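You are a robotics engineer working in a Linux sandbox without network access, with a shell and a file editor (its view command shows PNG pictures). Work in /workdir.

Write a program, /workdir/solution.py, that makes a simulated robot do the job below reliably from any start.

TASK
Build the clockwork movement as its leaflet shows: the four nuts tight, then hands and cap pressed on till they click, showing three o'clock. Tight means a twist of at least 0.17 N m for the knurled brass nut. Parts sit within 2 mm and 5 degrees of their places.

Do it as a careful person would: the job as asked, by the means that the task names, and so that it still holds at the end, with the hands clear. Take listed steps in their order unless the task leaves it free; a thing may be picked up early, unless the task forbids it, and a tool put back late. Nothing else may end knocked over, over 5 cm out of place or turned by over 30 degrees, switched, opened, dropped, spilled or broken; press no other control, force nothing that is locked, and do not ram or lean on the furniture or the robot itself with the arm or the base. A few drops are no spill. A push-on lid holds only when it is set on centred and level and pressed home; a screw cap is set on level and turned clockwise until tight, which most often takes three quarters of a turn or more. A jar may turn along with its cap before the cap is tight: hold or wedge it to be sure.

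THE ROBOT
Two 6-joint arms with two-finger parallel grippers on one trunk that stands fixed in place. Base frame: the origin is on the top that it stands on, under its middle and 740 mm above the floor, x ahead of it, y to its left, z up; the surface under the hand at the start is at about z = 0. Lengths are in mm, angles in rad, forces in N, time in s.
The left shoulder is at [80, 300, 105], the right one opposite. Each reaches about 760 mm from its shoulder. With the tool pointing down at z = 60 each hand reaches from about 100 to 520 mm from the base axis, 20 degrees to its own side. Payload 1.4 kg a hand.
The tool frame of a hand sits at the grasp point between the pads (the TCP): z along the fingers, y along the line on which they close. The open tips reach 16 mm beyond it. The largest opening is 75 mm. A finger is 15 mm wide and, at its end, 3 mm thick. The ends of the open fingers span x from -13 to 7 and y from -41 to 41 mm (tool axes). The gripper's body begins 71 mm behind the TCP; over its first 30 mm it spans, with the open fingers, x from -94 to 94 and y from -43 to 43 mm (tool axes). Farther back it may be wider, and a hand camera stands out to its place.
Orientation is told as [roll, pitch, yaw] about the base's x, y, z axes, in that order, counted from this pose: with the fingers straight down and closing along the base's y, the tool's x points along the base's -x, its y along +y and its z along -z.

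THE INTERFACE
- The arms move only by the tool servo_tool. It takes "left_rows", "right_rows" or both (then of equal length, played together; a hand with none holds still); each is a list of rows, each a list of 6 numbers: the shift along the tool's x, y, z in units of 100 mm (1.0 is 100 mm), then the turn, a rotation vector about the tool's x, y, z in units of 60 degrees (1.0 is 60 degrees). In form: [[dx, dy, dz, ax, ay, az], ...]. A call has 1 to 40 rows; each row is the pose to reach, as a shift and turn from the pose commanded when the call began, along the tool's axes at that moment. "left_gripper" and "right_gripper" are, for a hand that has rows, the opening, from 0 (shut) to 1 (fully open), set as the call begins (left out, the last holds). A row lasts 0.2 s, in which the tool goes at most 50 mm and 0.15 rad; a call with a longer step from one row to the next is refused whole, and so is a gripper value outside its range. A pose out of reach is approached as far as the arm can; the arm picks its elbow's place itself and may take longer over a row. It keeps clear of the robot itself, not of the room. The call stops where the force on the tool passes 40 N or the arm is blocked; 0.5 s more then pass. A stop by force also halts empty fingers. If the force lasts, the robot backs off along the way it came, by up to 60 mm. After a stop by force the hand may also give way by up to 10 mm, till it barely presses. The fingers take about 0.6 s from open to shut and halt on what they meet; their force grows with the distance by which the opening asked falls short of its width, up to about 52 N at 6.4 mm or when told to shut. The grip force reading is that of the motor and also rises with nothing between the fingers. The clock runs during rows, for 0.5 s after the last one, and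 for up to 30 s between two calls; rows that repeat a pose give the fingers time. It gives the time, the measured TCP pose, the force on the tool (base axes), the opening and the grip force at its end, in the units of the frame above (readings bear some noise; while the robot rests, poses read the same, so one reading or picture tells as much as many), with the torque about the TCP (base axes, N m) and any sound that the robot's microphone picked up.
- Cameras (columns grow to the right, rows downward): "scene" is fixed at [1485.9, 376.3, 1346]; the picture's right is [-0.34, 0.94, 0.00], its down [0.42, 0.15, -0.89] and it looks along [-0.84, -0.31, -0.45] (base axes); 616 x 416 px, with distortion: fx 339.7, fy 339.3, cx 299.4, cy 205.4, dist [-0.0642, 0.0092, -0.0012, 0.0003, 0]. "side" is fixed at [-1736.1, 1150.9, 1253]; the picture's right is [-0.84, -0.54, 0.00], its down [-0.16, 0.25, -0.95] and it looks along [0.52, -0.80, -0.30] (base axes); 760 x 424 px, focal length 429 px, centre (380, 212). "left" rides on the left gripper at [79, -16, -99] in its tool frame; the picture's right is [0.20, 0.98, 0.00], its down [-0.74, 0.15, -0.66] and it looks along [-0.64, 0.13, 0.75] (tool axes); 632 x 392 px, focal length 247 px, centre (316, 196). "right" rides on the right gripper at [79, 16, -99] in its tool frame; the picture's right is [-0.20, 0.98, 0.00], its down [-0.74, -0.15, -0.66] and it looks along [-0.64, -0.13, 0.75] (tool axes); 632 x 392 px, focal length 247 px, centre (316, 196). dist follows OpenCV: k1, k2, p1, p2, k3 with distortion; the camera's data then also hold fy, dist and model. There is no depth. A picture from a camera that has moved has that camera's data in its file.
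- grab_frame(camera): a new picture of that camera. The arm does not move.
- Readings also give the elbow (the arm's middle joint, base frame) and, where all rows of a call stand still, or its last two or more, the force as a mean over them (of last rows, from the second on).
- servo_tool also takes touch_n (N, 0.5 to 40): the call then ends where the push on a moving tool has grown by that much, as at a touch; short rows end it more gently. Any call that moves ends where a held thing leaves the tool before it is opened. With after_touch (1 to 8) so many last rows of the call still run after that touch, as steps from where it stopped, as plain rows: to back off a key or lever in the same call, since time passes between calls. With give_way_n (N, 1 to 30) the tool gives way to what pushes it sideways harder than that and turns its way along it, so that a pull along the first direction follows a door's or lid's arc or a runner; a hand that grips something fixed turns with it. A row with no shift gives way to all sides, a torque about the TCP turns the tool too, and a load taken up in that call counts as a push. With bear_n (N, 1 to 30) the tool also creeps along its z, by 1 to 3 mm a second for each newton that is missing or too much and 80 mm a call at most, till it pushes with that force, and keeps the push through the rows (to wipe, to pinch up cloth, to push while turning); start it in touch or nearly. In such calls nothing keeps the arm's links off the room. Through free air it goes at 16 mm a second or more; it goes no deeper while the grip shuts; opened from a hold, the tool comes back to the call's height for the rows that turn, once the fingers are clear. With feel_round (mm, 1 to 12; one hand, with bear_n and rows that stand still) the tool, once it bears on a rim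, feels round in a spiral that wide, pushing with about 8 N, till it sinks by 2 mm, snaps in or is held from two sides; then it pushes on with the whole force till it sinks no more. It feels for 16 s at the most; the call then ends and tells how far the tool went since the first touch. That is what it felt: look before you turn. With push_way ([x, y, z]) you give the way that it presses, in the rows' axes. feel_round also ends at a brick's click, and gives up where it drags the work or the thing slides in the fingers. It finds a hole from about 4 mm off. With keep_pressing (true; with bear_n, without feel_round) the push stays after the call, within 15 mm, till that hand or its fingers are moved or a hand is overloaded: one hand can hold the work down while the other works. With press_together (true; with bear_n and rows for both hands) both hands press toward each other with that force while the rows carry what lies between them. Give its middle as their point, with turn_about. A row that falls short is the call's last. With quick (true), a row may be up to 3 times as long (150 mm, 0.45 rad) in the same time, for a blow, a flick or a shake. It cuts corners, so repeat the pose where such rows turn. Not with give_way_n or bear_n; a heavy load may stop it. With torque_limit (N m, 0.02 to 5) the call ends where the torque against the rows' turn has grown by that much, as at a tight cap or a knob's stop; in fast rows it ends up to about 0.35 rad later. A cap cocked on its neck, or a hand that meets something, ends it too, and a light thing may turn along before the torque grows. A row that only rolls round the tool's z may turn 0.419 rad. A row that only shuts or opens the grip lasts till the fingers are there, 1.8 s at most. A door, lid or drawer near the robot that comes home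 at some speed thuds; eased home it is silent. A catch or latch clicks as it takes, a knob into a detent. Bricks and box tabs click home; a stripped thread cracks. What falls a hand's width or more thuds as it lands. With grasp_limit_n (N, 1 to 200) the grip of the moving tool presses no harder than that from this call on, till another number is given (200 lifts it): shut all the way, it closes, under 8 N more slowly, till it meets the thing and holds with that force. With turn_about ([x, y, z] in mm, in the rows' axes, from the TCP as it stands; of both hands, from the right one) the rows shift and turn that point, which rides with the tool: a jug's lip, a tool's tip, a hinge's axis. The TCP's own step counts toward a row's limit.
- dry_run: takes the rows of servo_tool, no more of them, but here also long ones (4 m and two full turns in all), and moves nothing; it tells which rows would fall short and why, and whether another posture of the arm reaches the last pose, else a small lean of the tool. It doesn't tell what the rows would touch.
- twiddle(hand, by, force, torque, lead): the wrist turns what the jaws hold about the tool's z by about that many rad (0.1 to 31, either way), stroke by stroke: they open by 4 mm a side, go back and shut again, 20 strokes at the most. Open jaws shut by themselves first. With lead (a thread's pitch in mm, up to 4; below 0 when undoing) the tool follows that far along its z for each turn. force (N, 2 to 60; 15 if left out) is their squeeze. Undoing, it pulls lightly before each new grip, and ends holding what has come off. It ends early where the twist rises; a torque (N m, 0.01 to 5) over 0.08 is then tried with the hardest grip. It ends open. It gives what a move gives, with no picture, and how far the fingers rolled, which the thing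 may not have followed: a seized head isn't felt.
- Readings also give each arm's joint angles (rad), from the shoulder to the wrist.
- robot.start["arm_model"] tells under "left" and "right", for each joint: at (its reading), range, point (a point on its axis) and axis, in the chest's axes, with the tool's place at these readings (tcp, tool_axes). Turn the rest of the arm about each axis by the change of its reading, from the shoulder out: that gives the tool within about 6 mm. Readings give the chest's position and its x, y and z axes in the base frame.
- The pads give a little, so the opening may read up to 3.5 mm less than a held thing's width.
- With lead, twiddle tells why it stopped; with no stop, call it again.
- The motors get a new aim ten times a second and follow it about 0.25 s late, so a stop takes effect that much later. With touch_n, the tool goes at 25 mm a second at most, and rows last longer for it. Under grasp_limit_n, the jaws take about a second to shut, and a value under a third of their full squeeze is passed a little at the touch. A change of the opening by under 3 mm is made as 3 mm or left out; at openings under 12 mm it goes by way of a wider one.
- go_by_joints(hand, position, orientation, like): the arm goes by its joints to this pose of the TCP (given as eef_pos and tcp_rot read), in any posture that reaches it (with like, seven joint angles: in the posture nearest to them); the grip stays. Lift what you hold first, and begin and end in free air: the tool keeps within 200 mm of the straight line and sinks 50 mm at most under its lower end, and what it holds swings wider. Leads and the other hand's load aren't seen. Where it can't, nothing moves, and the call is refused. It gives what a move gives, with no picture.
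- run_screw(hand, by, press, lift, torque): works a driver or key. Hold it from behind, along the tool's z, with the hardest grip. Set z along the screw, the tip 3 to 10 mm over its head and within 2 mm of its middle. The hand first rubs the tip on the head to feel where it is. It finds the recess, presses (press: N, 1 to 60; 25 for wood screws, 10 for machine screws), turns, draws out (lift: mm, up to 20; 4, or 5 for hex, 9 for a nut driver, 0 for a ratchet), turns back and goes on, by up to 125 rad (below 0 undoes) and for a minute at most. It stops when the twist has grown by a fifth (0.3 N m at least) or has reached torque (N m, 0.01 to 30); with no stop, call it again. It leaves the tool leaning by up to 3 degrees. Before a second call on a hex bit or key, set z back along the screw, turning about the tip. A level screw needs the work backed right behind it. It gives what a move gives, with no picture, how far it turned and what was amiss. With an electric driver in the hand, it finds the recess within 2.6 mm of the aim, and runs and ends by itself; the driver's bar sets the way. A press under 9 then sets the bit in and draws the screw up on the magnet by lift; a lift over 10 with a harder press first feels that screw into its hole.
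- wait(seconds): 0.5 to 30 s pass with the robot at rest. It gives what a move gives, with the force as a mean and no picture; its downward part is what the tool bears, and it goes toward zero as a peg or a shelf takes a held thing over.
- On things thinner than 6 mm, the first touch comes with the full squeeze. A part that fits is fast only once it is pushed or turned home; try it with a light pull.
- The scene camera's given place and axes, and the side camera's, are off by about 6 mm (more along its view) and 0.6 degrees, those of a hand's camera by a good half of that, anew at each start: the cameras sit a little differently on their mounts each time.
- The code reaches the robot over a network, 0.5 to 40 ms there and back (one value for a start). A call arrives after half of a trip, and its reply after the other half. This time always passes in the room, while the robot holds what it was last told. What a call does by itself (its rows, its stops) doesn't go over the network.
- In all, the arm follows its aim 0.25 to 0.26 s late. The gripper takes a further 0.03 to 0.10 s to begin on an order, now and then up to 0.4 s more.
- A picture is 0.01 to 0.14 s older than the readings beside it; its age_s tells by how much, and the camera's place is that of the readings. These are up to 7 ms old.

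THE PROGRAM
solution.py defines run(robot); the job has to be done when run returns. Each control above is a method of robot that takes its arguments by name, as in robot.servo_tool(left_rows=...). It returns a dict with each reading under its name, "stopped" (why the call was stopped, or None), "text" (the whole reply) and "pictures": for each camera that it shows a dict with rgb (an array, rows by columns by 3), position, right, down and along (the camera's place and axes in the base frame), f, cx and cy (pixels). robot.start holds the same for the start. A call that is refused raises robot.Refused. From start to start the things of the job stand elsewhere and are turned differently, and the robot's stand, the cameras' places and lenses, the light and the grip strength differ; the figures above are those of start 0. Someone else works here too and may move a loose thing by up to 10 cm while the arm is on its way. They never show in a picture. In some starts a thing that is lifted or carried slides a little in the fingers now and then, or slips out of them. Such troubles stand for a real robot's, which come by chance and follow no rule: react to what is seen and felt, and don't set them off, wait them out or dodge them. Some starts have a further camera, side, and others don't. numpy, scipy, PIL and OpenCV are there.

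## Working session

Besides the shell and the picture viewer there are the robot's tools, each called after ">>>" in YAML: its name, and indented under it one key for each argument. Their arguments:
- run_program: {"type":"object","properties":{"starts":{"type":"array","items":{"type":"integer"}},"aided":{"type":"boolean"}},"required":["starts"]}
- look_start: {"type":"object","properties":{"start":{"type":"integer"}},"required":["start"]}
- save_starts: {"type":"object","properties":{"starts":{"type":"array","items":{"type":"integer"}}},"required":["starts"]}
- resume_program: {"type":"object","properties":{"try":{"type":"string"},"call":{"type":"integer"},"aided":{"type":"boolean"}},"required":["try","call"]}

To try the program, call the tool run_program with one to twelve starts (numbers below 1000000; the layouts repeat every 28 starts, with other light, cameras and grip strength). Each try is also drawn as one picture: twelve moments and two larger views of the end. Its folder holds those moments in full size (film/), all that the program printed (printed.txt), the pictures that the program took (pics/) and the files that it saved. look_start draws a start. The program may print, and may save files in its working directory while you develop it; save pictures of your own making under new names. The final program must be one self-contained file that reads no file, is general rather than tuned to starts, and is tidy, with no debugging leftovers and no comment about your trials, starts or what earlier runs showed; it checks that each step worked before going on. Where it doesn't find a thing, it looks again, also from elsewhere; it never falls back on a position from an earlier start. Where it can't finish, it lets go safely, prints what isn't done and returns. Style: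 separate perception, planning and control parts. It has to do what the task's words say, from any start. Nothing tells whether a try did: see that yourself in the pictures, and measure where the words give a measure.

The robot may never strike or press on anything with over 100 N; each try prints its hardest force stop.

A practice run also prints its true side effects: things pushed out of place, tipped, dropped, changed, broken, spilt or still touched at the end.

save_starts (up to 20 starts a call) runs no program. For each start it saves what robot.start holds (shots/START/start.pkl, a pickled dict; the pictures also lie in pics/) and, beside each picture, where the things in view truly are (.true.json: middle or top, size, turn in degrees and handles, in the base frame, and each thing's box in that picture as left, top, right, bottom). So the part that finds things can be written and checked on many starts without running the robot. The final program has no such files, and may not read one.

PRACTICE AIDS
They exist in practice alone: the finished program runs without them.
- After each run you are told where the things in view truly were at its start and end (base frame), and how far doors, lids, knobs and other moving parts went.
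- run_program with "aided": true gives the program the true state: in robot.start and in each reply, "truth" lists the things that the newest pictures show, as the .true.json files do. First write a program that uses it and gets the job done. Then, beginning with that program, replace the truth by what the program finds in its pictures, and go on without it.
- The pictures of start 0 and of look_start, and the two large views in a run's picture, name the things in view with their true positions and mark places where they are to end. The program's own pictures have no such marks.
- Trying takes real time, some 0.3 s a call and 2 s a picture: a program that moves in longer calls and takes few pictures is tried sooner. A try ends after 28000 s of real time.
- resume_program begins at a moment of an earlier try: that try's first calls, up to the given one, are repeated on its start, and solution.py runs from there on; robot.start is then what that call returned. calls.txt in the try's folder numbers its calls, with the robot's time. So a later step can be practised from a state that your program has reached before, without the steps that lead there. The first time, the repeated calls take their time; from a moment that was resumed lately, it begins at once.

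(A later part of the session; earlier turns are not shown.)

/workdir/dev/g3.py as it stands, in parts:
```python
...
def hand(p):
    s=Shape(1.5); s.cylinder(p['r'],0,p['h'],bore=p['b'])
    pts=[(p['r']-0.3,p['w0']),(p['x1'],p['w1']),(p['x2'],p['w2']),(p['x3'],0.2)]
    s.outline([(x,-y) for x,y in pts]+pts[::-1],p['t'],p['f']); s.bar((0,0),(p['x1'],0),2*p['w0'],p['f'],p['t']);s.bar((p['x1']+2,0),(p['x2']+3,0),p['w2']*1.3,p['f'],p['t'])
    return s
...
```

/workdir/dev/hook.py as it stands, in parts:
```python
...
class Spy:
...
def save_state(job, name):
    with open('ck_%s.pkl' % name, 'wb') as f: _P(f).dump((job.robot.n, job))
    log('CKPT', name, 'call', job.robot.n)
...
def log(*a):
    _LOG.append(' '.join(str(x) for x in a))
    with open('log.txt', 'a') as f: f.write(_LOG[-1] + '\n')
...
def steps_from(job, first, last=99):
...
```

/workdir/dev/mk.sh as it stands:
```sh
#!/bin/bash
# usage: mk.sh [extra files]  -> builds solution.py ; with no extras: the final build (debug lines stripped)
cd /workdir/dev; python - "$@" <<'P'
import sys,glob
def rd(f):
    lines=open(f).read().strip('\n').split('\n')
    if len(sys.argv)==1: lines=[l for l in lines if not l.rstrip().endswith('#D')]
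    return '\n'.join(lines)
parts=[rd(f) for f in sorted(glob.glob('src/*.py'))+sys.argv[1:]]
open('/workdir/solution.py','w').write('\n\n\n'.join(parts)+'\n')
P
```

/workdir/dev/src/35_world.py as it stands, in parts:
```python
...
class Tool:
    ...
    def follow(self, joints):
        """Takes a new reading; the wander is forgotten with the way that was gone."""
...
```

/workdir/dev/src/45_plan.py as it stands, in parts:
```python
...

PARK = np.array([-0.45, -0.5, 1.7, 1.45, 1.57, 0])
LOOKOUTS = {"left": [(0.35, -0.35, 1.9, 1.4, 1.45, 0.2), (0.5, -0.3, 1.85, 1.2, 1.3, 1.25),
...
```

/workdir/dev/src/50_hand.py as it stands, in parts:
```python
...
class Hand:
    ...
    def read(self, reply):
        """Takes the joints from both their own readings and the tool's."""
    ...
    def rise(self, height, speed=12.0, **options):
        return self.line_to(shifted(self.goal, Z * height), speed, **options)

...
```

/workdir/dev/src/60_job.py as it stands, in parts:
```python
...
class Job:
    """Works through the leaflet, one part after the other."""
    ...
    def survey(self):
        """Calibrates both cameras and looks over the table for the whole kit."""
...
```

>>> run_program:
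  starts: [101,102,103,107,108,110,112,124]
  aided: true

```text
start 101: the program crashed; ended at 2 s after 1 calls; force stops 0; side effects: none; picture: runs/022_start101/film.png
truly, at the start (base frame, mm): clock back plate middle [340.0, 105.0, 59.0], turned -84.0 degrees; great wheel middle [235.0, 347.0, 37.0], turned -89.0 degrees; minute wheel middle [331.0, 396.0, 37.0], turned -89.0 degrees; small wheel middle [333.0, 302.0, 37.0], turned -89.0 degrees; escape wheel middle [417.0, 396.0, 37.0], turned -89.0 degrees; blue steel anchor middle [418.0, 306.0, 37.0], turned -89.0 degrees; clock front plate middle [390.0, -257.0, 21.0], turned -108.0 degrees; clock dial middle [388.0, -86.0, 6.0], turned -83.0 degrees; plate rest middle [390.0, -257.0, 7.0], turned -108.0 degrees; peg board middle [320.0, 349.0, 15.0], turned -89.0 degrees; wick pin middle [411.0, 487.0, 66.0], turned -90.0 degrees; wick pin block middle [410.0, 510.0, 20.0], turned 0.0 degrees; wick pin middle [412.0, 535.0, 66.0], turned -90.0 degrees; wooden wick bridge middle [260.0, 490.0, 9.0], turned -4.0 degrees; clockwork leaflet middle [574.0, 95.0, 133.0], turned -90.0 degrees; candle mould foot middle [265.0, 635.0, 13.0], turned -90.0 degrees
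truly, at the end (base frame, mm): clock back plate middle [340.0, 105.0, 59.0], turned -84.0 degrees; great wheel middle [235.0, 347.0, 37.0], turned -89.0 degrees; minute wheel middle [331.0, 396.0, 37.0], turned -89.0 degrees; small wheel middle [333.0, 302.0, 37.0], turned -89.0 degrees; escape wheel middle [417.0, 396.0, 37.0], turned -89.0 degrees; blue steel anchor middle [418.0, 306.0, 37.0], turned -89.0 degrees; clock front plate middle [390.0, -257.0, 21.0], turned -108.0 degrees; clock dial middle [388.0, -86.0, 6.0], turned -83.0 degrees; plate rest middle [390.0, -257.0, 7.0], turned -108.0 degrees; peg board middle [320.0, 349.0, 15.0], turned -89.0 degrees; wick pin middle [411.0, 487.0, 66.0], turned -90.0 degrees; wick pin middle [412.0, 535.0, 66.0], turned -90.0 degrees; wick pin block middle [410.0, 510.0, 20.0], turned 0.0 degrees; clockwork leaflet middle [574.0, 95.0, 133.0], turned -90.0 degrees; wooden wick bridge middle [260.0, 490.0, 9.0], turned -4.0 degrees; candle mould foot middle [265.0, 635.0, 13.0], turned -90.0 degrees
Traceback (most recent call last):
  File "solution.py", line 1945, in run
    job = Job(Spy(robot)); job.survey(); save_state(job, 'survey')
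                           ~~~~~~~~~~^^
  File "solution.py", line 1608, in survey
    hand.rise(70)
    ~~~~~~~~~^^^^
  File "solution.py", line 1485, in rise
    return self.line_to(shifted(self.goal, Z * height), speed, **options)
           ~~~~~~~~~~~~^^^^^^^^^^^^^^^^^^^^^^^^^^^^^^^^^^^^^^^^^^^^^^^^^^
  File "solution.py", line 1482, in line_to
    return self.follow(self.linkage.solve(poses, self.posture)[0], speed, **options)
           ~~~~~~~~~~~^^^^^^^^^^^^^^^^^^^^^^^^^^^^^^^^^^^^^^^^^^^^^^^^^^^^^^^^^^^^^^
  File "solution.py", line 1474, in follow
    return self.play([self.aim_for(step) for step in [*steps, steps[-1]]], **options)
           ~~~~~~~~~^^^^^^^^^^^^^^^^^^^^^^^^^^^^^^^^^^^^^^^^^^^^^^^^^^^^^^^^^^^^^^^^^
  File "solution.py", line 1450, in play
    raise Mishap(stop)
<run_path>.Mishap: left hand out of reach, approached as far as the arm can

start 102: the program crashed; ended at 2 s after 1 calls; force stops 0; side effects: none; picture: runs/022_start102/film.png
truly, at the start (base frame, mm): clock back plate middle [291.0, 105.0, 59.0], turned -82.0 degrees; great wheel middle [218.0, 331.0, 37.0], turned -86.0 degrees; minute wheel middle [312.0, 384.0, 37.0], turned -86.0 degrees; small wheel middle [318.0, 290.0, 37.0], turned -86.0 degrees; escape wheel middle [398.0, 387.0, 37.0], turned -86.0 degrees; blue steel anchor middle [403.0, 297.0, 37.0], turned -86.0 degrees; clock front plate middle [430.0, -263.0, 21.0], turned -65.0 degrees; clock dial middle [379.0, -82.0, 6.0], turned -86.0 degrees; plate rest middle [430.0, -263.0, 7.0], turned -65.0 degrees; peg board middle [303.0, 336.0, 15.0], turned -86.0 degrees; wick pin middle [411.0, 487.0, 66.0], turned -90.0 degrees; wick pin block middle [410.0, 510.0, 20.0], turned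 0.0 degrees; wick pin middle [412.0, 535.0, 66.0], turned -90.0 degrees; wooden wick bridge middle [260.0, 490.0, 9.0], turned -4.0 degrees; clockwork leaflet middle [574.0, 95.0, 133.0], turned -90.0 degrees; candle mould foot middle [265.0, 635.0, 13.0], turned -90.0 degrees
truly, at the end (base frame, mm): clock back plate middle [291.0, 105.0, 59.0], turned -82.0 degrees; great wheel middle [218.0, 331.0, 37.0], turned -86.0 degrees; minute wheel middle [312.0, 384.0, 37.0], turned -86.0 degrees; small wheel middle [318.0, 290.0, 37.0], turned -86.0 degrees; escape wheel middle [398.0, 387.0, 37.0], turned -86.0 degrees; blue steel anchor middle [403.0, 297.0, 37.0], turned -86.0 degrees; clock front plate middle [430.0, -263.0, 21.0], turned -65.0 degrees; clock dial middle [379.0, -82.0, 6.0], turned -86.0 degrees; plate rest middle [430.0, -263.0, 7.0], turned -65.0 degrees; peg board middle [303.0, 336.0, 15.0], turned -86.0 degrees; wick pin middle [411.0, 487.0, 66.0], turned -90.0 degrees; wick pin middle [412.0, 535.0, 66.0], turned -90.0 degrees; wick pin block middle [410.0, 510.0, 20.0], turned 0.0 degrees; clockwork leaflet middle [574.0, 95.0, 133.0], turned -90.0 degrees; wooden wick bridge middle [260.0, 490.0, 9.0], turned -4.0 degrees; candle mould foot middle [265.0, 635.0, 13.0], turned -90.0 degrees
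Traceback (most recent call last):
  File "solution.py", line 1945, in run
    job = Job(Spy(robot)); job.survey(); save_state(job, 'survey')
                           ~~~~~~~~~~^^
  File "solution.py", line 1608, in survey
    hand.rise(70)
    ~~~~~~~~~^^^^
  File "solution.py", line 1485, in rise
    return self.line_to(shifted(self.goal, Z * height), speed, **options)
           ~~~~~~~~~~~~^^^^^^^^^^^^^^^^^^^^^^^^^^^^^^^^^^^^^^^^^^^^^^^^^^
  File "solution.py", line 1482, in line_to
    return self.follow(self.linkage.solve(poses, self.posture)[0], speed, **options)
           ~~~~~~~~~~~^^^^^^^^^^^^^^^^^^^^^^^^^^^^^^^^^^^^^^^^^^^^^^^^^^^^^^^^^^^^^^
  File "solution.py", line 1474, in follow
    return self.play([self.aim_for(step) for step in [*steps, steps[-1]]], **options)
           ~~~~~~~~~^^^^^^^^^^^^^^^^^^^^^^^^^^^^^^^^^^^^^^^^^^^^^^^^^^^^^^^^^^^^^^^^^
  File "solution.py", line 1450, in play
    raise Mishap(stop)
<run_path>.Mishap: left hand out of reach, approached as far as the arm can

start 103: the program crashed; ended at 2 s after 1 calls; force stops 0; side effects: none; picture: runs/022_start103/film.png
truly, at the start (base frame, mm): clock back plate middle [326.0, 59.0, 59.0], turned -94.0 degrees; great wheel middle [261.0, 266.0, 37.0], turned -91.0 degrees; minute wheel middle [359.0, 312.0, 37.0], turned -91.0 degrees; small wheel middle [358.0, 218.0, 37.0], turned -91.0 degrees; escape wheel middle [445.0, 309.0, 37.0], turned -91.0 degrees; blue steel anchor middle [443.0, 219.0, 37.0], turned -91.0 degrees; clock front plate middle [405.0, -310.0, 21.0], turned -65.0 degrees; clock dial middle [444.0, -129.0, 6.0], turned -78.0 degrees; plate rest middle [405.0, -310.0, 7.0], turned -65.0 degrees; peg board middle [346.0, 265.0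, 15.0], turned -91.0 degrees; wick pin middle [461.0, 437.0, 66.0], turned -90.0 degrees; wooden wick bridge middle [310.0, 440.0, 9.0], turned -4.0 degrees; wick pin block middle [460.0, 460.0, 20.0], turned 0.0 degrees; wick pin middle [462.0, 485.0, 66.0], turned -90.0 degrees; candle mould foot middle [315.0, 585.0, 13.0], turned -90.0 degrees; clockwork leaflet middle [624.0, 45.0, 133.0], turned -90.0 degrees
truly, at the end (base frame, mm): clock back plate middle [326.0, 59.0, 59.0], turned -94.0 degrees; great wheel middle [261.0, 266.0, 37.0], turned -91.0 degrees; minute wheel middle [359.0, 312.0, 37.0], turned -91.0 degrees; small wheel middle [358.0, 218.0, 37.0], turned -91.0 degrees; escape wheel middle [445.0, 309.0, 37.0], turned -91.0 degrees; blue steel anchor middle [443.0, 219.0, 37.0], turned -91.0 degrees; clock front plate middle [405.0, -310.0, 21.0], turned -65.0 degrees; clock dial middle [444.0, -129.0, 6.0], turned -78.0 degrees; plate rest middle [405.0, -310.0, 7.0], turned -65.0 degrees; peg board middle [346.0, 265.0, 15.0], turned -91.0 degrees; wick pin middle [461.0, 437.0, 66.0], turned -90.0 degrees; wick pin middle [462.0, 485.0, 66.0], turned -90.0 degrees; wick pin block middle [460.0, 460.0, 20.0], turned 0.0 degrees; wooden wick bridge middle [310.0, 440.0, 9.0], turned -4.0 degrees; candle mould foot middle [315.0, 585.0, 13.0], turned -90.0 degrees; clockwork leaflet middle [624.0, 45.0, 133.0], turned -90.0 degrees
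Traceback (most recent call last):
  File "solution.py", line 1945, in run
    job = Job(Spy(robot)); job.survey(); save_state(job, 'survey')
                           ~~~~~~~~~~^^
  File "solution.py", line 1608, in survey
    hand.rise(70)
    ~~~~~~~~~^^^^
  File "solution.py", line 1485, in rise
    return self.line_to(shifted(self.goal, Z * height), speed, **options)
           ~~~~~~~~~~~~^^^^^^^^^^^^^^^^^^^^^^^^^^^^^^^^^^^^^^^^^^^^^^^^^^
  File "solution.py", line 1482, in line_to
    return self.follow(self.linkage.solve(poses, self.posture)[0], speed, **options)
           ~~~~~~~~~~~^^^^^^^^^^^^^^^^^^^^^^^^^^^^^^^^^^^^^^^^^^^^^^^^^^^^^^^^^^^^^^
  File "solution.py", line 1474, in follow
    return self.play([self.aim_for(step) for step in [*steps, steps[-1]]], **options)
           ~~~~~~~~~^^^^^^^^^^^^^^^^^^^^^^^^^^^^^^^^^^^^^^^^^^^^^^^^^^^^^^^^^^^^^^^^^
  File "solution.py", line 1450, in play
    raise Mishap(stop)
<run_path>.Mishap: left hand out of reach, approached as far as the arm can

start 107: the program crashed; ended at 2 s after 1 calls; force stops 0; side effects: none; picture: runs/022_start107/film.png
truly, at the start (base frame, mm): clock back plate middle [384.0, 70.0, 59.0], turned -89.0 degrees; great wheel middle [201.0, 271.0, 37.0], turned -91.0 degrees; minute wheel middle [299.0, 316.0, 37.0], turned -91.0 degrees; small wheel middle [297.0, 222.0, 37.0], turned -91.0 degrees; escape wheel middle [385.0, 312.0, 37.0], turned -91.0 degrees; blue steel anchor middle [382.0, 222.0, 37.0], turned -91.0 degrees; clock front plate middle [432.0, -300.0, 21.0], turned -86.0 degrees; clock dial middle [444.0, -130.0, 6.0], turned -81.0 degrees; plate rest middle [432.0, -300.0, 7.0], turned -86.0 degrees; wick pin middle [461.0, 437.0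, 66.0], turned -90.0 degrees; peg board middle [286.0, 269.0, 15.0], turned -91.0 degrees; wooden wick bridge middle [310.0, 440.0, 9.0], turned -4.0 degrees; wick pin block middle [460.0, 460.0, 20.0], turned 0.0 degrees; wick pin middle [462.0, 485.0, 66.0], turned -90.0 degrees; candle mould foot middle [315.0, 585.0, 13.0], turned -90.0 degrees; clockwork leaflet middle [624.0, 45.0, 133.0], turned -90.0 degrees
truly, at the end (base frame, mm): clock back plate middle [384.0, 70.0, 59.0], turned -89.0 degrees; great wheel middle [201.0, 271.0, 37.0], turned -91.0 degrees; minute wheel middle [299.0, 316.0, 37.0], turned -91.0 degrees; small wheel middle [297.0, 222.0, 37.0], turned -91.0 degrees; escape wheel middle [385.0, 312.0, 37.0], turned -91.0 degrees; blue steel anchor middle [382.0, 222.0, 37.0], turned -91.0 degrees; clock front plate middle [432.0, -300.0, 21.0], turned -86.0 degrees; clock dial middle [444.0, -130.0, 6.0], turned -81.0 degrees; plate rest middle [432.0, -300.0, 7.0], turned -86.0 degrees; wick pin middle [461.0, 437.0, 66.0], turned -90.0 degrees; peg board middle [286.0, 269.0, 15.0], turned -91.0 degrees; wick pin middle [462.0, 485.0, 66.0], turned -90.0 degrees; wooden wick bridge middle [310.0, 440.0, 9.0], turned -4.0 degrees; wick pin block middle [460.0, 460.0, 20.0], turned 0.0 degrees; candle mould foot middle [315.0, 585.0, 13.0], turned -90.0 degrees; clockwork leaflet middle [624.0, 45.0, 133.0], turned -90.0 degrees
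Traceback (most recent call last):
  File "solution.py", line 1945, in run
    job = Job(Spy(robot)); job.survey(); save_state(job, 'survey')
                           ~~~~~~~~~~^^
  File "solution.py", line 1608, in survey
    hand.rise(70)
    ~~~~~~~~~^^^^
  File "solution.py", line 1485, in rise
    return self.line_to(shifted(self.goal, Z * height), speed, **options)
           ~~~~~~~~~~~~^^^^^^^^^^^^^^^^^^^^^^^^^^^^^^^^^^^^^^^^^^^^^^^^^^
  File "solution.py", line 1482, in line_to
    return self.follow(self.linkage.solve(poses, self.posture)[0], speed, **options)
           ~~~~~~~~~~~^^^^^^^^^^^^^^^^^^^^^^^^^^^^^^^^^^^^^^^^^^^^^^^^^^^^^^^^^^^^^^
  File "solution.py", line 1474, in follow
    return self.play([self.aim_for(step) for step in [*steps, steps[-1]]], **options)
           ~~~~~~~~~^^^^^^^^^^^^^^^^^^^^^^^^^^^^^^^^^^^^^^^^^^^^^^^^^^^^^^^^^^^^^^^^^
  File "solution.py", line 1450, in play
    raise Mishap(stop)
<run_path>.Mishap: left hand out of reach, approached as far as the arm can

start 108: the program crashed; ended at 2 s after 1 calls; force stops 0; side effects: none; picture: runs/022_start108/film.png
truly, at the start (base frame, mm): clock back plate middle [382.0, 61.0, 59.0], turned -88.0 degrees; great wheel middle [222.0, 250.0, 37.0], turned -91.0 degrees; minute wheel middle [320.0, 296.0, 37.0], turned -91.0 degrees; small wheel middle [318.0, 202.0, 37.0], turned -91.0 degrees; escape wheel middle [406.0, 292.0, 37.0], turned -91.0 degrees; blue steel anchor middle [404.0, 202.0, 37.0], turned -91.0 degrees; clock front plate middle [462.0, -302.0, 21.0], turned -106.0 degrees; clock dial middle [425.0, -128.0, 6.0], turned -89.0 degrees; plate rest middle [462.0, -302.0, 7.0], turned -106.0 degrees; peg board middle [307.0, 249.0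, 15.0], turned -91.0 degrees; wick pin middle [461.0, 437.0, 66.0], turned -90.0 degrees; wooden wick bridge middle [310.0, 440.0, 9.0], turned -4.0 degrees; wick pin block middle [460.0, 460.0, 20.0], turned 0.0 degrees; wick pin middle [462.0, 485.0, 66.0], turned -90.0 degrees; candle mould foot middle [315.0, 585.0, 13.0], turned -90.0 degrees; clockwork leaflet middle [624.0, 45.0, 133.0], turned -90.0 degrees
truly, at the end (base frame, mm): clock back plate middle [382.0, 61.0, 59.0], turned -88.0 degrees; great wheel middle [222.0, 250.0, 37.0], turned -91.0 degrees; minute wheel middle [320.0, 296.0, 37.0], turned -91.0 degrees; small wheel middle [318.0, 202.0, 37.0], turned -91.0 degrees; escape wheel middle [406.0, 292.0, 37.0], turned -91.0 degrees; blue steel anchor middle [404.0, 202.0, 37.0], turned -91.0 degrees; clock front plate middle [462.0, -302.0, 21.0], turned -106.0 degrees; clock dial middle [425.0, -128.0, 6.0], turned -89.0 degrees; plate rest middle [462.0, -302.0, 7.0], turned -106.0 degrees; wick pin middle [461.0, 437.0, 66.0], turned -90.0 degrees; peg board middle [307.0, 249.0, 15.0], turned -91.0 degrees; wick pin middle [462.0, 485.0, 66.0], turned -90.0 degrees; wick pin block middle [460.0, 460.0, 20.0], turned 0.0 degrees; wooden wick bridge middle [310.0, 440.0, 9.0], turned -4.0 degrees; candle mould foot middle [315.0, 585.0, 13.0], turned -90.0 degrees; clockwork leaflet middle [624.0, 45.0, 133.0], turned -90.0 degrees
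Traceback (most recent call last):
  File "solution.py", line 1945, in run
    job = Job(Spy(robot)); job.survey(); save_state(job, 'survey')
                           ~~~~~~~~~~^^
  File "solution.py", line 1608, in survey
    hand.rise(70)
    ~~~~~~~~~^^^^
  File "solution.py", line 1485, in rise
    return self.line_to(shifted(self.goal, Z * height), speed, **options)
           ~~~~~~~~~~~~^^^^^^^^^^^^^^^^^^^^^^^^^^^^^^^^^^^^^^^^^^^^^^^^^^
  File "solution.py", line 1482, in line_to
    return self.follow(self.linkage.solve(poses, self.posture)[0], speed, **options)
           ~~~~~~~~~~~^^^^^^^^^^^^^^^^^^^^^^^^^^^^^^^^^^^^^^^^^^^^^^^^^^^^^^^^^^^^^^
  File "solution.py", line 1474, in follow
    return self.play([self.aim_for(step) for step in [*steps, steps[-1]]], **options)
           ~~~~~~~~~^^^^^^^^^^^^^^^^^^^^^^^^^^^^^^^^^^^^^^^^^^^^^^^^^^^^^^^^^^^^^^^^^
  File "solution.py", line 1450, in play
    raise Mishap(stop)
<run_path>.Mishap: left hand out of reach, approached as far as the arm can

start 110: the program crashed; ended at 2 s after 1 calls; force stops 0; side effects: none; picture: runs/022_start110/film.png
truly, at the start (base frame, mm): clock back plate middle [288.0, 113.0, 59.0], turned -90.0 degrees; great wheel middle [239.0, 310.0, 37.0], turned -87.0 degrees; minute wheel middle [333.0, 362.0, 37.0], turned -87.0 degrees; small wheel middle [338.0, 268.0, 37.0], turned -87.0 degrees; escape wheel middle [419.0, 364.0, 37.0], turned -87.0 degrees; blue steel anchor middle [423.0, 275.0, 37.0], turned -87.0 degrees; clock front plate middle [416.0, -258.0, 21.0], turned -68.0 degrees; clock dial middle [391.0, -86.0, 6.0], turned -86.0 degrees; knurled brass nut middle [127.0, -67.0, 7.0], turned -74.0 degrees; knurled brass nut middle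 [238.0, -220.0, 7.0], turned -118.0 degrees; knurled brass nut middle [107.0, -179.0, 7.0], turned -127.0 degrees; knurled brass nut middle [183.0, -284.0, 7.0], turned -123.0 degrees; short hour hand middle [224.0, -94.0, 5.0], turned -59.0 degrees; long minute hand middle [236.0, -27.0, 4.0], turned -124.0 degrees; domed brass cap middle [169.0, -51.0, 6.0], turned -58.0 degrees; plate rest middle [416.0, -258.0, 7.0], turned -68.0 degrees
truly, at the end (base frame, mm): clock back plate middle [288.0, 113.0, 59.0], turned -90.0 degrees; great wheel middle [239.0, 310.0, 37.0], turned -87.0 degrees; minute wheel middle [333.0, 362.0, 37.0], turned -87.0 degrees; small wheel middle [338.0, 268.0, 37.0], turned -87.0 degrees; escape wheel middle [419.0, 364.0, 37.0], turned -87.0 degrees; blue steel anchor middle [423.0, 275.0, 37.0], turned -87.0 degrees; clock front plate middle [416.0, -258.0, 21.0], turned -68.0 degrees; clock dial middle [391.0, -86.0, 6.0], turned -86.0 degrees; knurled brass nut middle [127.0, -67.0, 7.0], turned -74.0 degrees; knurled brass nut middle [238.0, -220.0, 7.0], turned -118.0 degrees; knurled brass nut middle [107.0, -179.0, 7.0], turned -127.0 degrees; knurled brass nut middle [183.0, -284.0, 7.0], turned -123.0 degrees; short hour hand middle [224.0, -94.0, 5.0], turned -59.0 degrees; long minute hand middle [236.0, -27.0, 4.0], turned -124.0 degrees; domed brass cap middle [169.0, -51.0, 6.0], turned -58.0 degrees; plate rest middle [416.0, -258.0, 7.0], turned -68.0 degrees
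Traceback (most recent call last):
  File "solution.py", line 1945, in run
    job = Job(Spy(robot)); job.survey(); save_state(job, 'survey')
                           ~~~~~~~~~~^^
  File "solution.py", line 1608, in survey
    hand.rise(70)
    ~~~~~~~~~^^^^
  File "solution.py", line 1485, in rise
    return self.line_to(shifted(self.goal, Z * height), speed, **options)
           ~~~~~~~~~~~~^^^^^^^^^^^^^^^^^^^^^^^^^^^^^^^^^^^^^^^^^^^^^^^^^^
  File "solution.py", line 1482, in line_to
    return self.follow(self.linkage.solve(poses, self.posture)[0], speed, **options)
           ~~~~~~~~~~~^^^^^^^^^^^^^^^^^^^^^^^^^^^^^^^^^^^^^^^^^^^^^^^^^^^^^^^^^^^^^^
  File "solution.py", line 1474, in follow
    return self.play([self.aim_for(step) for step in [*steps, steps[-1]]], **options)
           ~~~~~~~~~^^^^^^^^^^^^^^^^^^^^^^^^^^^^^^^^^^^^^^^^^^^^^^^^^^^^^^^^^^^^^^^^^
  File "solution.py", line 1450, in play
    raise Mishap(stop)
<run_path>.Mishap: left hand out of reach, approached as far as the arm can

start 112: the program crashed; ended at 2 s after 1 calls; force stops 0; side effects: none; picture: runs/022_start112/film.png
truly, at the start (base frame, mm): clock back plate middle [326.0, 107.0, 59.0], turned -92.0 degrees; great wheel middle [206.0, 297.0, 37.0], turned -84.0 degrees; minute wheel middle [298.0, 354.0, 37.0], turned -84.0 degrees; small wheel middle [307.0, 261.0, 37.0], turned -84.0 degrees; escape wheel middle [383.0, 361.0, 37.0], turned -84.0 degrees; blue steel anchor middle [392.0, 271.0, 37.0], turned -84.0 degrees; clock front plate middle [394.0, -245.0, 21.0], turned -98.0 degrees; clock dial middle [394.0, -79.0, 6.0], turned -78.0 degrees; plate rest middle [394.0, -245.0, 7.0], turned -98.0 degrees; peg board middle [291.0, 306.0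, 15.0], turned -84.0 degrees; wick pin middle [411.0, 487.0, 66.0], turned -90.0 degrees; wick pin block middle [410.0, 510.0, 20.0], turned 0.0 degrees; wick pin middle [412.0, 535.0, 66.0], turned -90.0 degrees; wooden wick bridge middle [260.0, 490.0, 9.0], turned -4.0 degrees; clockwork leaflet middle [574.0, 95.0, 133.0], turned -90.0 degrees; candle mould foot middle [265.0, 635.0, 13.0], turned -90.0 degrees
truly, at the end (base frame, mm): clock back plate middle [326.0, 107.0, 59.0], turned -92.0 degrees; great wheel middle [206.0, 297.0, 37.0], turned -84.0 degrees; minute wheel middle [298.0, 354.0, 37.0], turned -84.0 degrees; small wheel middle [307.0, 261.0, 37.0], turned -84.0 degrees; escape wheel middle [383.0, 361.0, 37.0], turned -84.0 degrees; blue steel anchor middle [392.0, 271.0, 37.0], turned -84.0 degrees; clock front plate middle [394.0, -245.0, 21.0], turned -98.0 degrees; clock dial middle [394.0, -79.0, 6.0], turned -78.0 degrees; plate rest middle [394.0, -245.0, 7.0], turned -98.0 degrees; peg board middle [291.0, 306.0, 15.0], turned -84.0 degrees; wick pin middle [411.0, 487.0, 66.0], turned -90.0 degrees; wick pin middle [412.0, 535.0, 66.0], turned -90.0 degrees; wick pin block middle [410.0, 510.0, 20.0], turned 0.0 degrees; clockwork leaflet middle [574.0, 95.0, 133.0], turned -90.0 degrees; wooden wick bridge middle [260.0, 490.0, 9.0], turned -4.0 degrees; candle mould foot middle [265.0, 635.0, 13.0], turned -90.0 degrees
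Traceback (most recent call last):
  File "solution.py", line 1945, in run
    job = Job(Spy(robot)); job.survey(); save_state(job, 'survey')
                           ~~~~~~~~~~^^
  File "solution.py", line 1608, in survey
    hand.rise(70)
    ~~~~~~~~~^^^^
  File "solution.py", line 1485, in rise
    return self.line_to(shifted(self.goal, Z * height), speed, **options)
           ~~~~~~~~~~~~^^^^^^^^^^^^^^^^^^^^^^^^^^^^^^^^^^^^^^^^^^^^^^^^^^
  File "solution.py", line 1482, in line_to
    return self.follow(self.linkage.solve(poses, self.posture)[0], speed, **options)
           ~~~~~~~~~~~^^^^^^^^^^^^^^^^^^^^^^^^^^^^^^^^^^^^^^^^^^^^^^^^^^^^^^^^^^^^^^
  File "solution.py", line 1474, in follow
    return self.play([self.aim_for(step) for step in [*steps, steps[-1]]], **options)
           ~~~~~~~~~^^^^^^^^^^^^^^^^^^^^^^^^^^^^^^^^^^^^^^^^^^^^^^^^^^^^^^^^^^^^^^^^^
  File "solution.py", line 1450, in play
    raise Mishap(stop)
<run_path>.Mishap: left hand out of reach, approached as far as the arm can

start 124: the program crashed; ended at 2 s after 1 calls; force stops 0; side effects: none; picture: runs/022_start124/film.png
truly, at the start (base frame, mm): clock back plate middle [378.0, 61.0, 59.0], turned -92.0 degrees; great wheel middle [217.0, 302.0, 37.0], turned -102.0 degrees; minute wheel middle [322.0, 329.0, 37.0], turned -102.0 degrees; small wheel middle [303.0, 237.0, 37.0], turned -102.0 degrees; escape wheel middle [406.0, 310.0, 37.0], turned -102.0 degrees; blue steel anchor middle [387.0, 221.0, 37.0], turned -102.0 degrees; clock front plate middle [448.0, -302.0, 21.0], turned -91.0 degrees; clock dial middle [439.0, -116.0, 6.0], turned -85.0 degrees; plate rest middle [448.0, -302.0, 7.0], turned -91.0 degrees; peg board middle [301.0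, 285.0, 15.0], turned -102.0 degrees; wick pin middle [461.0, 437.0, 66.0], turned -90.0 degrees; wooden wick bridge middle [310.0, 440.0, 9.0], turned -4.0 degrees; wick pin block middle [460.0, 460.0, 20.0], turned 0.0 degrees; wick pin middle [462.0, 485.0, 66.0], turned -90.0 degrees; candle mould foot middle [315.0, 585.0, 13.0], turned -90.0 degrees; clockwork leaflet middle [624.0, 45.0, 133.0], turned -90.0 degrees
truly, at the end (base frame, mm): clock back plate middle [378.0, 61.0, 59.0], turned -92.0 degrees; great wheel middle [217.0, 302.0, 37.0], turned -102.0 degrees; minute wheel middle [322.0, 329.0, 37.0], turned -102.0 degrees; small wheel middle [303.0, 237.0, 37.0], turned -102.0 degrees; escape wheel middle [406.0, 310.0, 37.0], turned -102.0 degrees; blue steel anchor middle [387.0, 221.0, 37.0], turned -102.0 degrees; clock front plate middle [448.0, -302.0, 21.0], turned -91.0 degrees; clock dial middle [439.0, -116.0, 6.0], turned -85.0 degrees; plate rest middle [448.0, -302.0, 7.0], turned -91.0 degrees; wick pin middle [461.0, 437.0, 66.0], turned -90.0 degrees; peg board middle [301.0, 285.0, 15.0], turned -102.0 degrees; wick pin middle [462.0, 485.0, 66.0], turned -90.0 degrees; wooden wick bridge middle [310.0, 440.0, 9.0], turned -4.0 degrees; wick pin block middle [460.0, 460.0, 20.0], turned 0.0 degrees; candle mould foot middle [315.0, 585.0, 13.0], turned -90.0 degrees; clockwork leaflet middle [624.0, 45.0, 133.0], turned -90.0 degrees
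Traceback (most recent call last):
  File "solution.py", line 1945, in run
    job = Job(Spy(robot)); job.survey(); save_state(job, 'survey')
                           ~~~~~~~~~~^^
  File "solution.py", line 1608, in survey
    hand.rise(70)
    ~~~~~~~~~^^^^
  File "solution.py", line 1485, in rise
    return self.line_to(shifted(self.goal, Z * height), speed, **options)
           ~~~~~~~~~~~~^^^^^^^^^^^^^^^^^^^^^^^^^^^^^^^^^^^^^^^^^^^^^^^^^^
  File "solution.py", line 1482, in line_to
    return self.follow(self.linkage.solve(poses, self.posture)[0], speed, **options)
           ~~~~~~~~~~~^^^^^^^^^^^^^^^^^^^^^^^^^^^^^^^^^^^^^^^^^^^^^^^^^^^^^^^^^^^^^^
  File "solution.py", line 1474, in follow
    return self.play([self.aim_for(step) for step in [*steps, steps[-1]]], **options)
           ~~~~~~~~~^^^^^^^^^^^^^^^^^^^^^^^^^^^^^^^^^^^^^^^^^^^^^^^^^^^^^^^^^^^^^^^^^
  File "solution.py", line 1450, in play
    raise Mishap(stop)
<run_path>.Mishap: left hand out of reach, approached as far as the arm can
```

```bash
cd /workdir/runs; for d in $(ls -d 022_*); do echo "== $d"; grep -E "MISHAP|FINISHED|Error|missing|  ! call|NEAR|wiggled|pressed" $d/log.txt | grep -v "'snap'" | sed -e 's/look \([0-9]*\).*| NEAR/look \1 NEAR/' | cut -c1-170 | head -24; done
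```

```text
== 022_start101
== 022_start102
== 022_start103
== 022_start107
== 022_start108
== 022_start110
== 022_start112
== 022_start124grep: 022_start101/log.txt: No such file or directory
grep: 022_start102/log.txt: No such file or directory
grep: 022_start103/log.txt: No such file or directory
grep: 022_start107/log.txt: No such file or directory
grep: 022_start108/log.txt: No such file or directory
grep: 022_start110/log.txt: No such file or directory
grep: 022_start112/log.txt: No such file or directory
grep: 022_start124/log.txt: No such file or directory
```

```bash
cd /workdir/dev; python - <<'E'
s=open('src/60_job.py').read()
s=s.replace("            hand.rise(70)\n","            hand.follow([RAISED])\n")
open('src/60_job.py','w').write(s)
s=open('src/45_plan.py').read()
s=s.replace("PARK = np","RAISED = np.array([0, 0.3, 1.35, 1.3, 1.57, 0])\nPARK = np")
open('src/45_plan.py','w').write(s)
E
cat > x1.py <<'E'
def run(robot):
    job = Job(Spy(robot))
    try: job.survey(); save_state(job, 'survey')
    except Exception: return log(traceback.format_exc())
    log('missing', [p.kind.name for p in job.scene.parts if not p.sightings])
    steps_from(job, 0)
E
cat > sum.sh <<'E'
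#!/bin/bash
cd /workdir/runs; for d in $(ls -d $1_*); do echo "== $d"; grep -E "MISHAP|FINISHED|Error|Mishap|missing|  ! call|NEAR|wiggled|pressed" $d/log.txt | grep -v "'snap'" | sed -e 's/look \([0-9]*\).*| NEAR/look \1 NEAR/' | cut -c1-170 | head -${2:-16}; done
E
chmod +x sum.sh; ./mk.sh hook.py x1.py
```

```text
(no output)
```

>>> run_program:
  starts: [108]
  aided: true

```text
start 108: the program ran to its end; ended at 1007 s after 381 calls; force stops 0; side effects: none; picture: runs/023_start108/film.png
truly, at the start (base frame, mm): clock back plate middle [382.0, 61.0, 59.0], turned -88.0 degrees; great wheel middle [222.0, 250.0, 37.0], turned -91.0 degrees; minute wheel middle [320.0, 296.0, 37.0], turned -91.0 degrees; small wheel middle [318.0, 202.0, 37.0], turned -91.0 degrees; escape wheel middle [406.0, 292.0, 37.0], turned -91.0 degrees; blue steel anchor middle [404.0, 202.0, 37.0], turned -91.0 degrees; clock front plate middle [462.0, -302.0, 21.0], turned -106.0 degrees; clock dial middle [425.0, -128.0, 6.0], turned -89.0 degrees; plate rest middle [462.0, -302.0, 7.0], turned -106.0 degrees; peg board middle [307.0, 249.0, 15.0], turned -91.0 degrees; wick pin middle [461.0, 437.0, 66.0], turned -90.0 degrees; wooden wick bridge middle [310.0, 440.0, 9.0], turned -4.0 degrees; wick pin block middle [460.0, 460.0, 20.0], turned 0.0 degrees; wick pin middle [462.0, 485.0, 66.0], turned -90.0 degrees; candle mould foot middle [315.0, 585.0, 13.0], turned -90.0 degrees; clockwork leaflet middle [624.0, 45.0, 133.0], turned -90.0 degrees
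truly, at the end (base frame, mm): clock back plate middle [382.0, 62.0, 59.0], turned -88.0 degrees; great wheel middle [333.0, 61.0, 50.0], turned -88.0 degrees; minute wheel middle [382.0, 62.0, 50.0], turned -161.0 degrees; small wheel middle [409.0, 90.0, 50.0], turned -88.0 degrees; escape wheel middle [430.0, 63.0, 50.0], turned -87.0 degrees; blue steel anchor middle [453.0, 64.0, 50.0], turned -88.0 degrees; clock front plate middle [382.0, 62.0, 85.0], turned -88.0 degrees; clock dial middle [425.0, -128.0, 6.0], turned -89.0 degrees; knurled brass nut middle [461.0, 116.0, 88.0], turned -88.0 degrees; knurled brass nut middle [301.0, 112.0, 89.0], turned -29.0 degrees; knurled brass nut middle [155.0, -314.0, 7.0], turned -82.0 degrees; wooden wick bridge middle [310.0, 440.0, 9.0], turned -4.0 degrees; peg board middle [307.0, 250.0, 15.0], turned -91.0 degrees; wick pin middle [461.0, 437.0, 66.0], turned -90.0 degrees; wick pin middle [462.0, 485.0, 66.0], turned -90.0 degrees; plate rest middle [462.0, -302.0, 7.0], turned -106.0 degrees
nut: stopped in row 32 (right hand): the arm was blocked (arm near the robot's body); the commanded pose is now the measured one
nut: right hand out of reach, approached as far as the arm can
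nut: right hand out of reach, approached as far as the arm can
nut: right hand out of reach, approached as far as the arm can
nut: right hand out of reach, approached as far as the arm can
nut: right hand out of reach, approached as far as the arm can
```

```bash
cd /workdir/dev; ./sum.sh 023 30
```

```text
== 023_start108
missing ['nut']
    look 129 NEAR front plate True 0.59
      ! call 364 stopped in row 32 (right hand): the arm was blocked (arm near the robot's body); the commanded pose is now the measured one []
MISHAP 364 stopped in row 32 (right hand): the arm was blocked (arm near the robot's body); the commanded pose is now the measured one
MISHAP 367 right hand out of reach, approached as far as the arm can
MISHAP 370 right hand out of reach, approached as far as the arm can
MISHAP 373 right hand out of reach, approached as far as the arm can
MISHAP 376 right hand out of reach, approached as far as the arm can
MISHAP 379 right hand out of reach, approached as far as the arm can
    raise Mishap(f"the {step.kind.name} could not be fitted")
<run_path>.Mishap: the nut could not be fitted
```

```bash
cd /workdir; ls; ls dev dev/src runs | head -100; wc -l dev/src/*; cat dev/mk.sh
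```

```text
dev
pics
runs
shots
solution.py
start0
dev:
armerr.py
cams4.pkl
cams4.py
cams4_raw.pkl
fing0.py
fing1.py
fing2.py
fixframe.py
g1.py
g2.py
g3.py
geom_bp.py
hook.py
kin.py
leaf.py
leaflet.png
lg.sh
lib0.py
lib1.py
mk.sh
mont.py
ortho.py
parfit.py
pl.py
plan_survey.py
sfm.py
sfm4.pkl
showlog.py
src
src_old1
sum.sh
t1.py
t2.py
t3.py
t4.py
t5.py
t6.py
t7.py
t8.py
t9.py
use.py
x1.py
x2.py
x3.py
x_job.py
x_survey.py

dev/src:
00_head.py
10_shape.py
15_parts.py
20_fit.py
30_arm.py
35_world.py
40_scene.py
45_plan.py
50_hand.py
60_job.py

runs:
003_start4
004_start4
005_start4
006_start4
007_start4
009_start0
009_start1
009_start12
009_start15
009_start19
009_start23
009_start6
009_start8
010_start8
011_start8
012_start8
013_start8
014_start8
015_start8
016_start8
017_start8
018_start8
019_start8
020_start8
021_start8
022_start101
022_start102
022_start103
022_start107
022_start108
022_start110
022_start112
022_start124
023_start108
   88 dev/src/00_head.py
  142 dev/src/10_shape.py
  199 dev/src/15_parts.py
  226 dev/src/20_fit.py
   79 dev/src/30_arm.py
  154 dev/src/35_world.py
  217 dev/src/40_scene.py
  254 dev/src/45_plan.py
  164 dev/src/50_hand.py
  314 dev/src/60_job.py
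 1837 total
#!/bin/bash
# usage: mk.sh [extra files]  -> builds solution.py ; with no extras: the final build (debug lines stripped)
cd /workdir/dev; python - "$@" <<'P'
import sys,glob
def rd(f):
    lines=open(f).read().strip('\n').split('\n')
    if len(sys.argv)==1: lines=[l for l in lines if not l.rstrip().endswith('#D')]
    return '\n'.join(lines)
parts=[rd(f) for f in sorted(glob.glob('src/*.py'))+sys.argv[1:]]
open('/workdir/solution.py','w').write('\n\n\n'.join(parts)+'\n')
P
```

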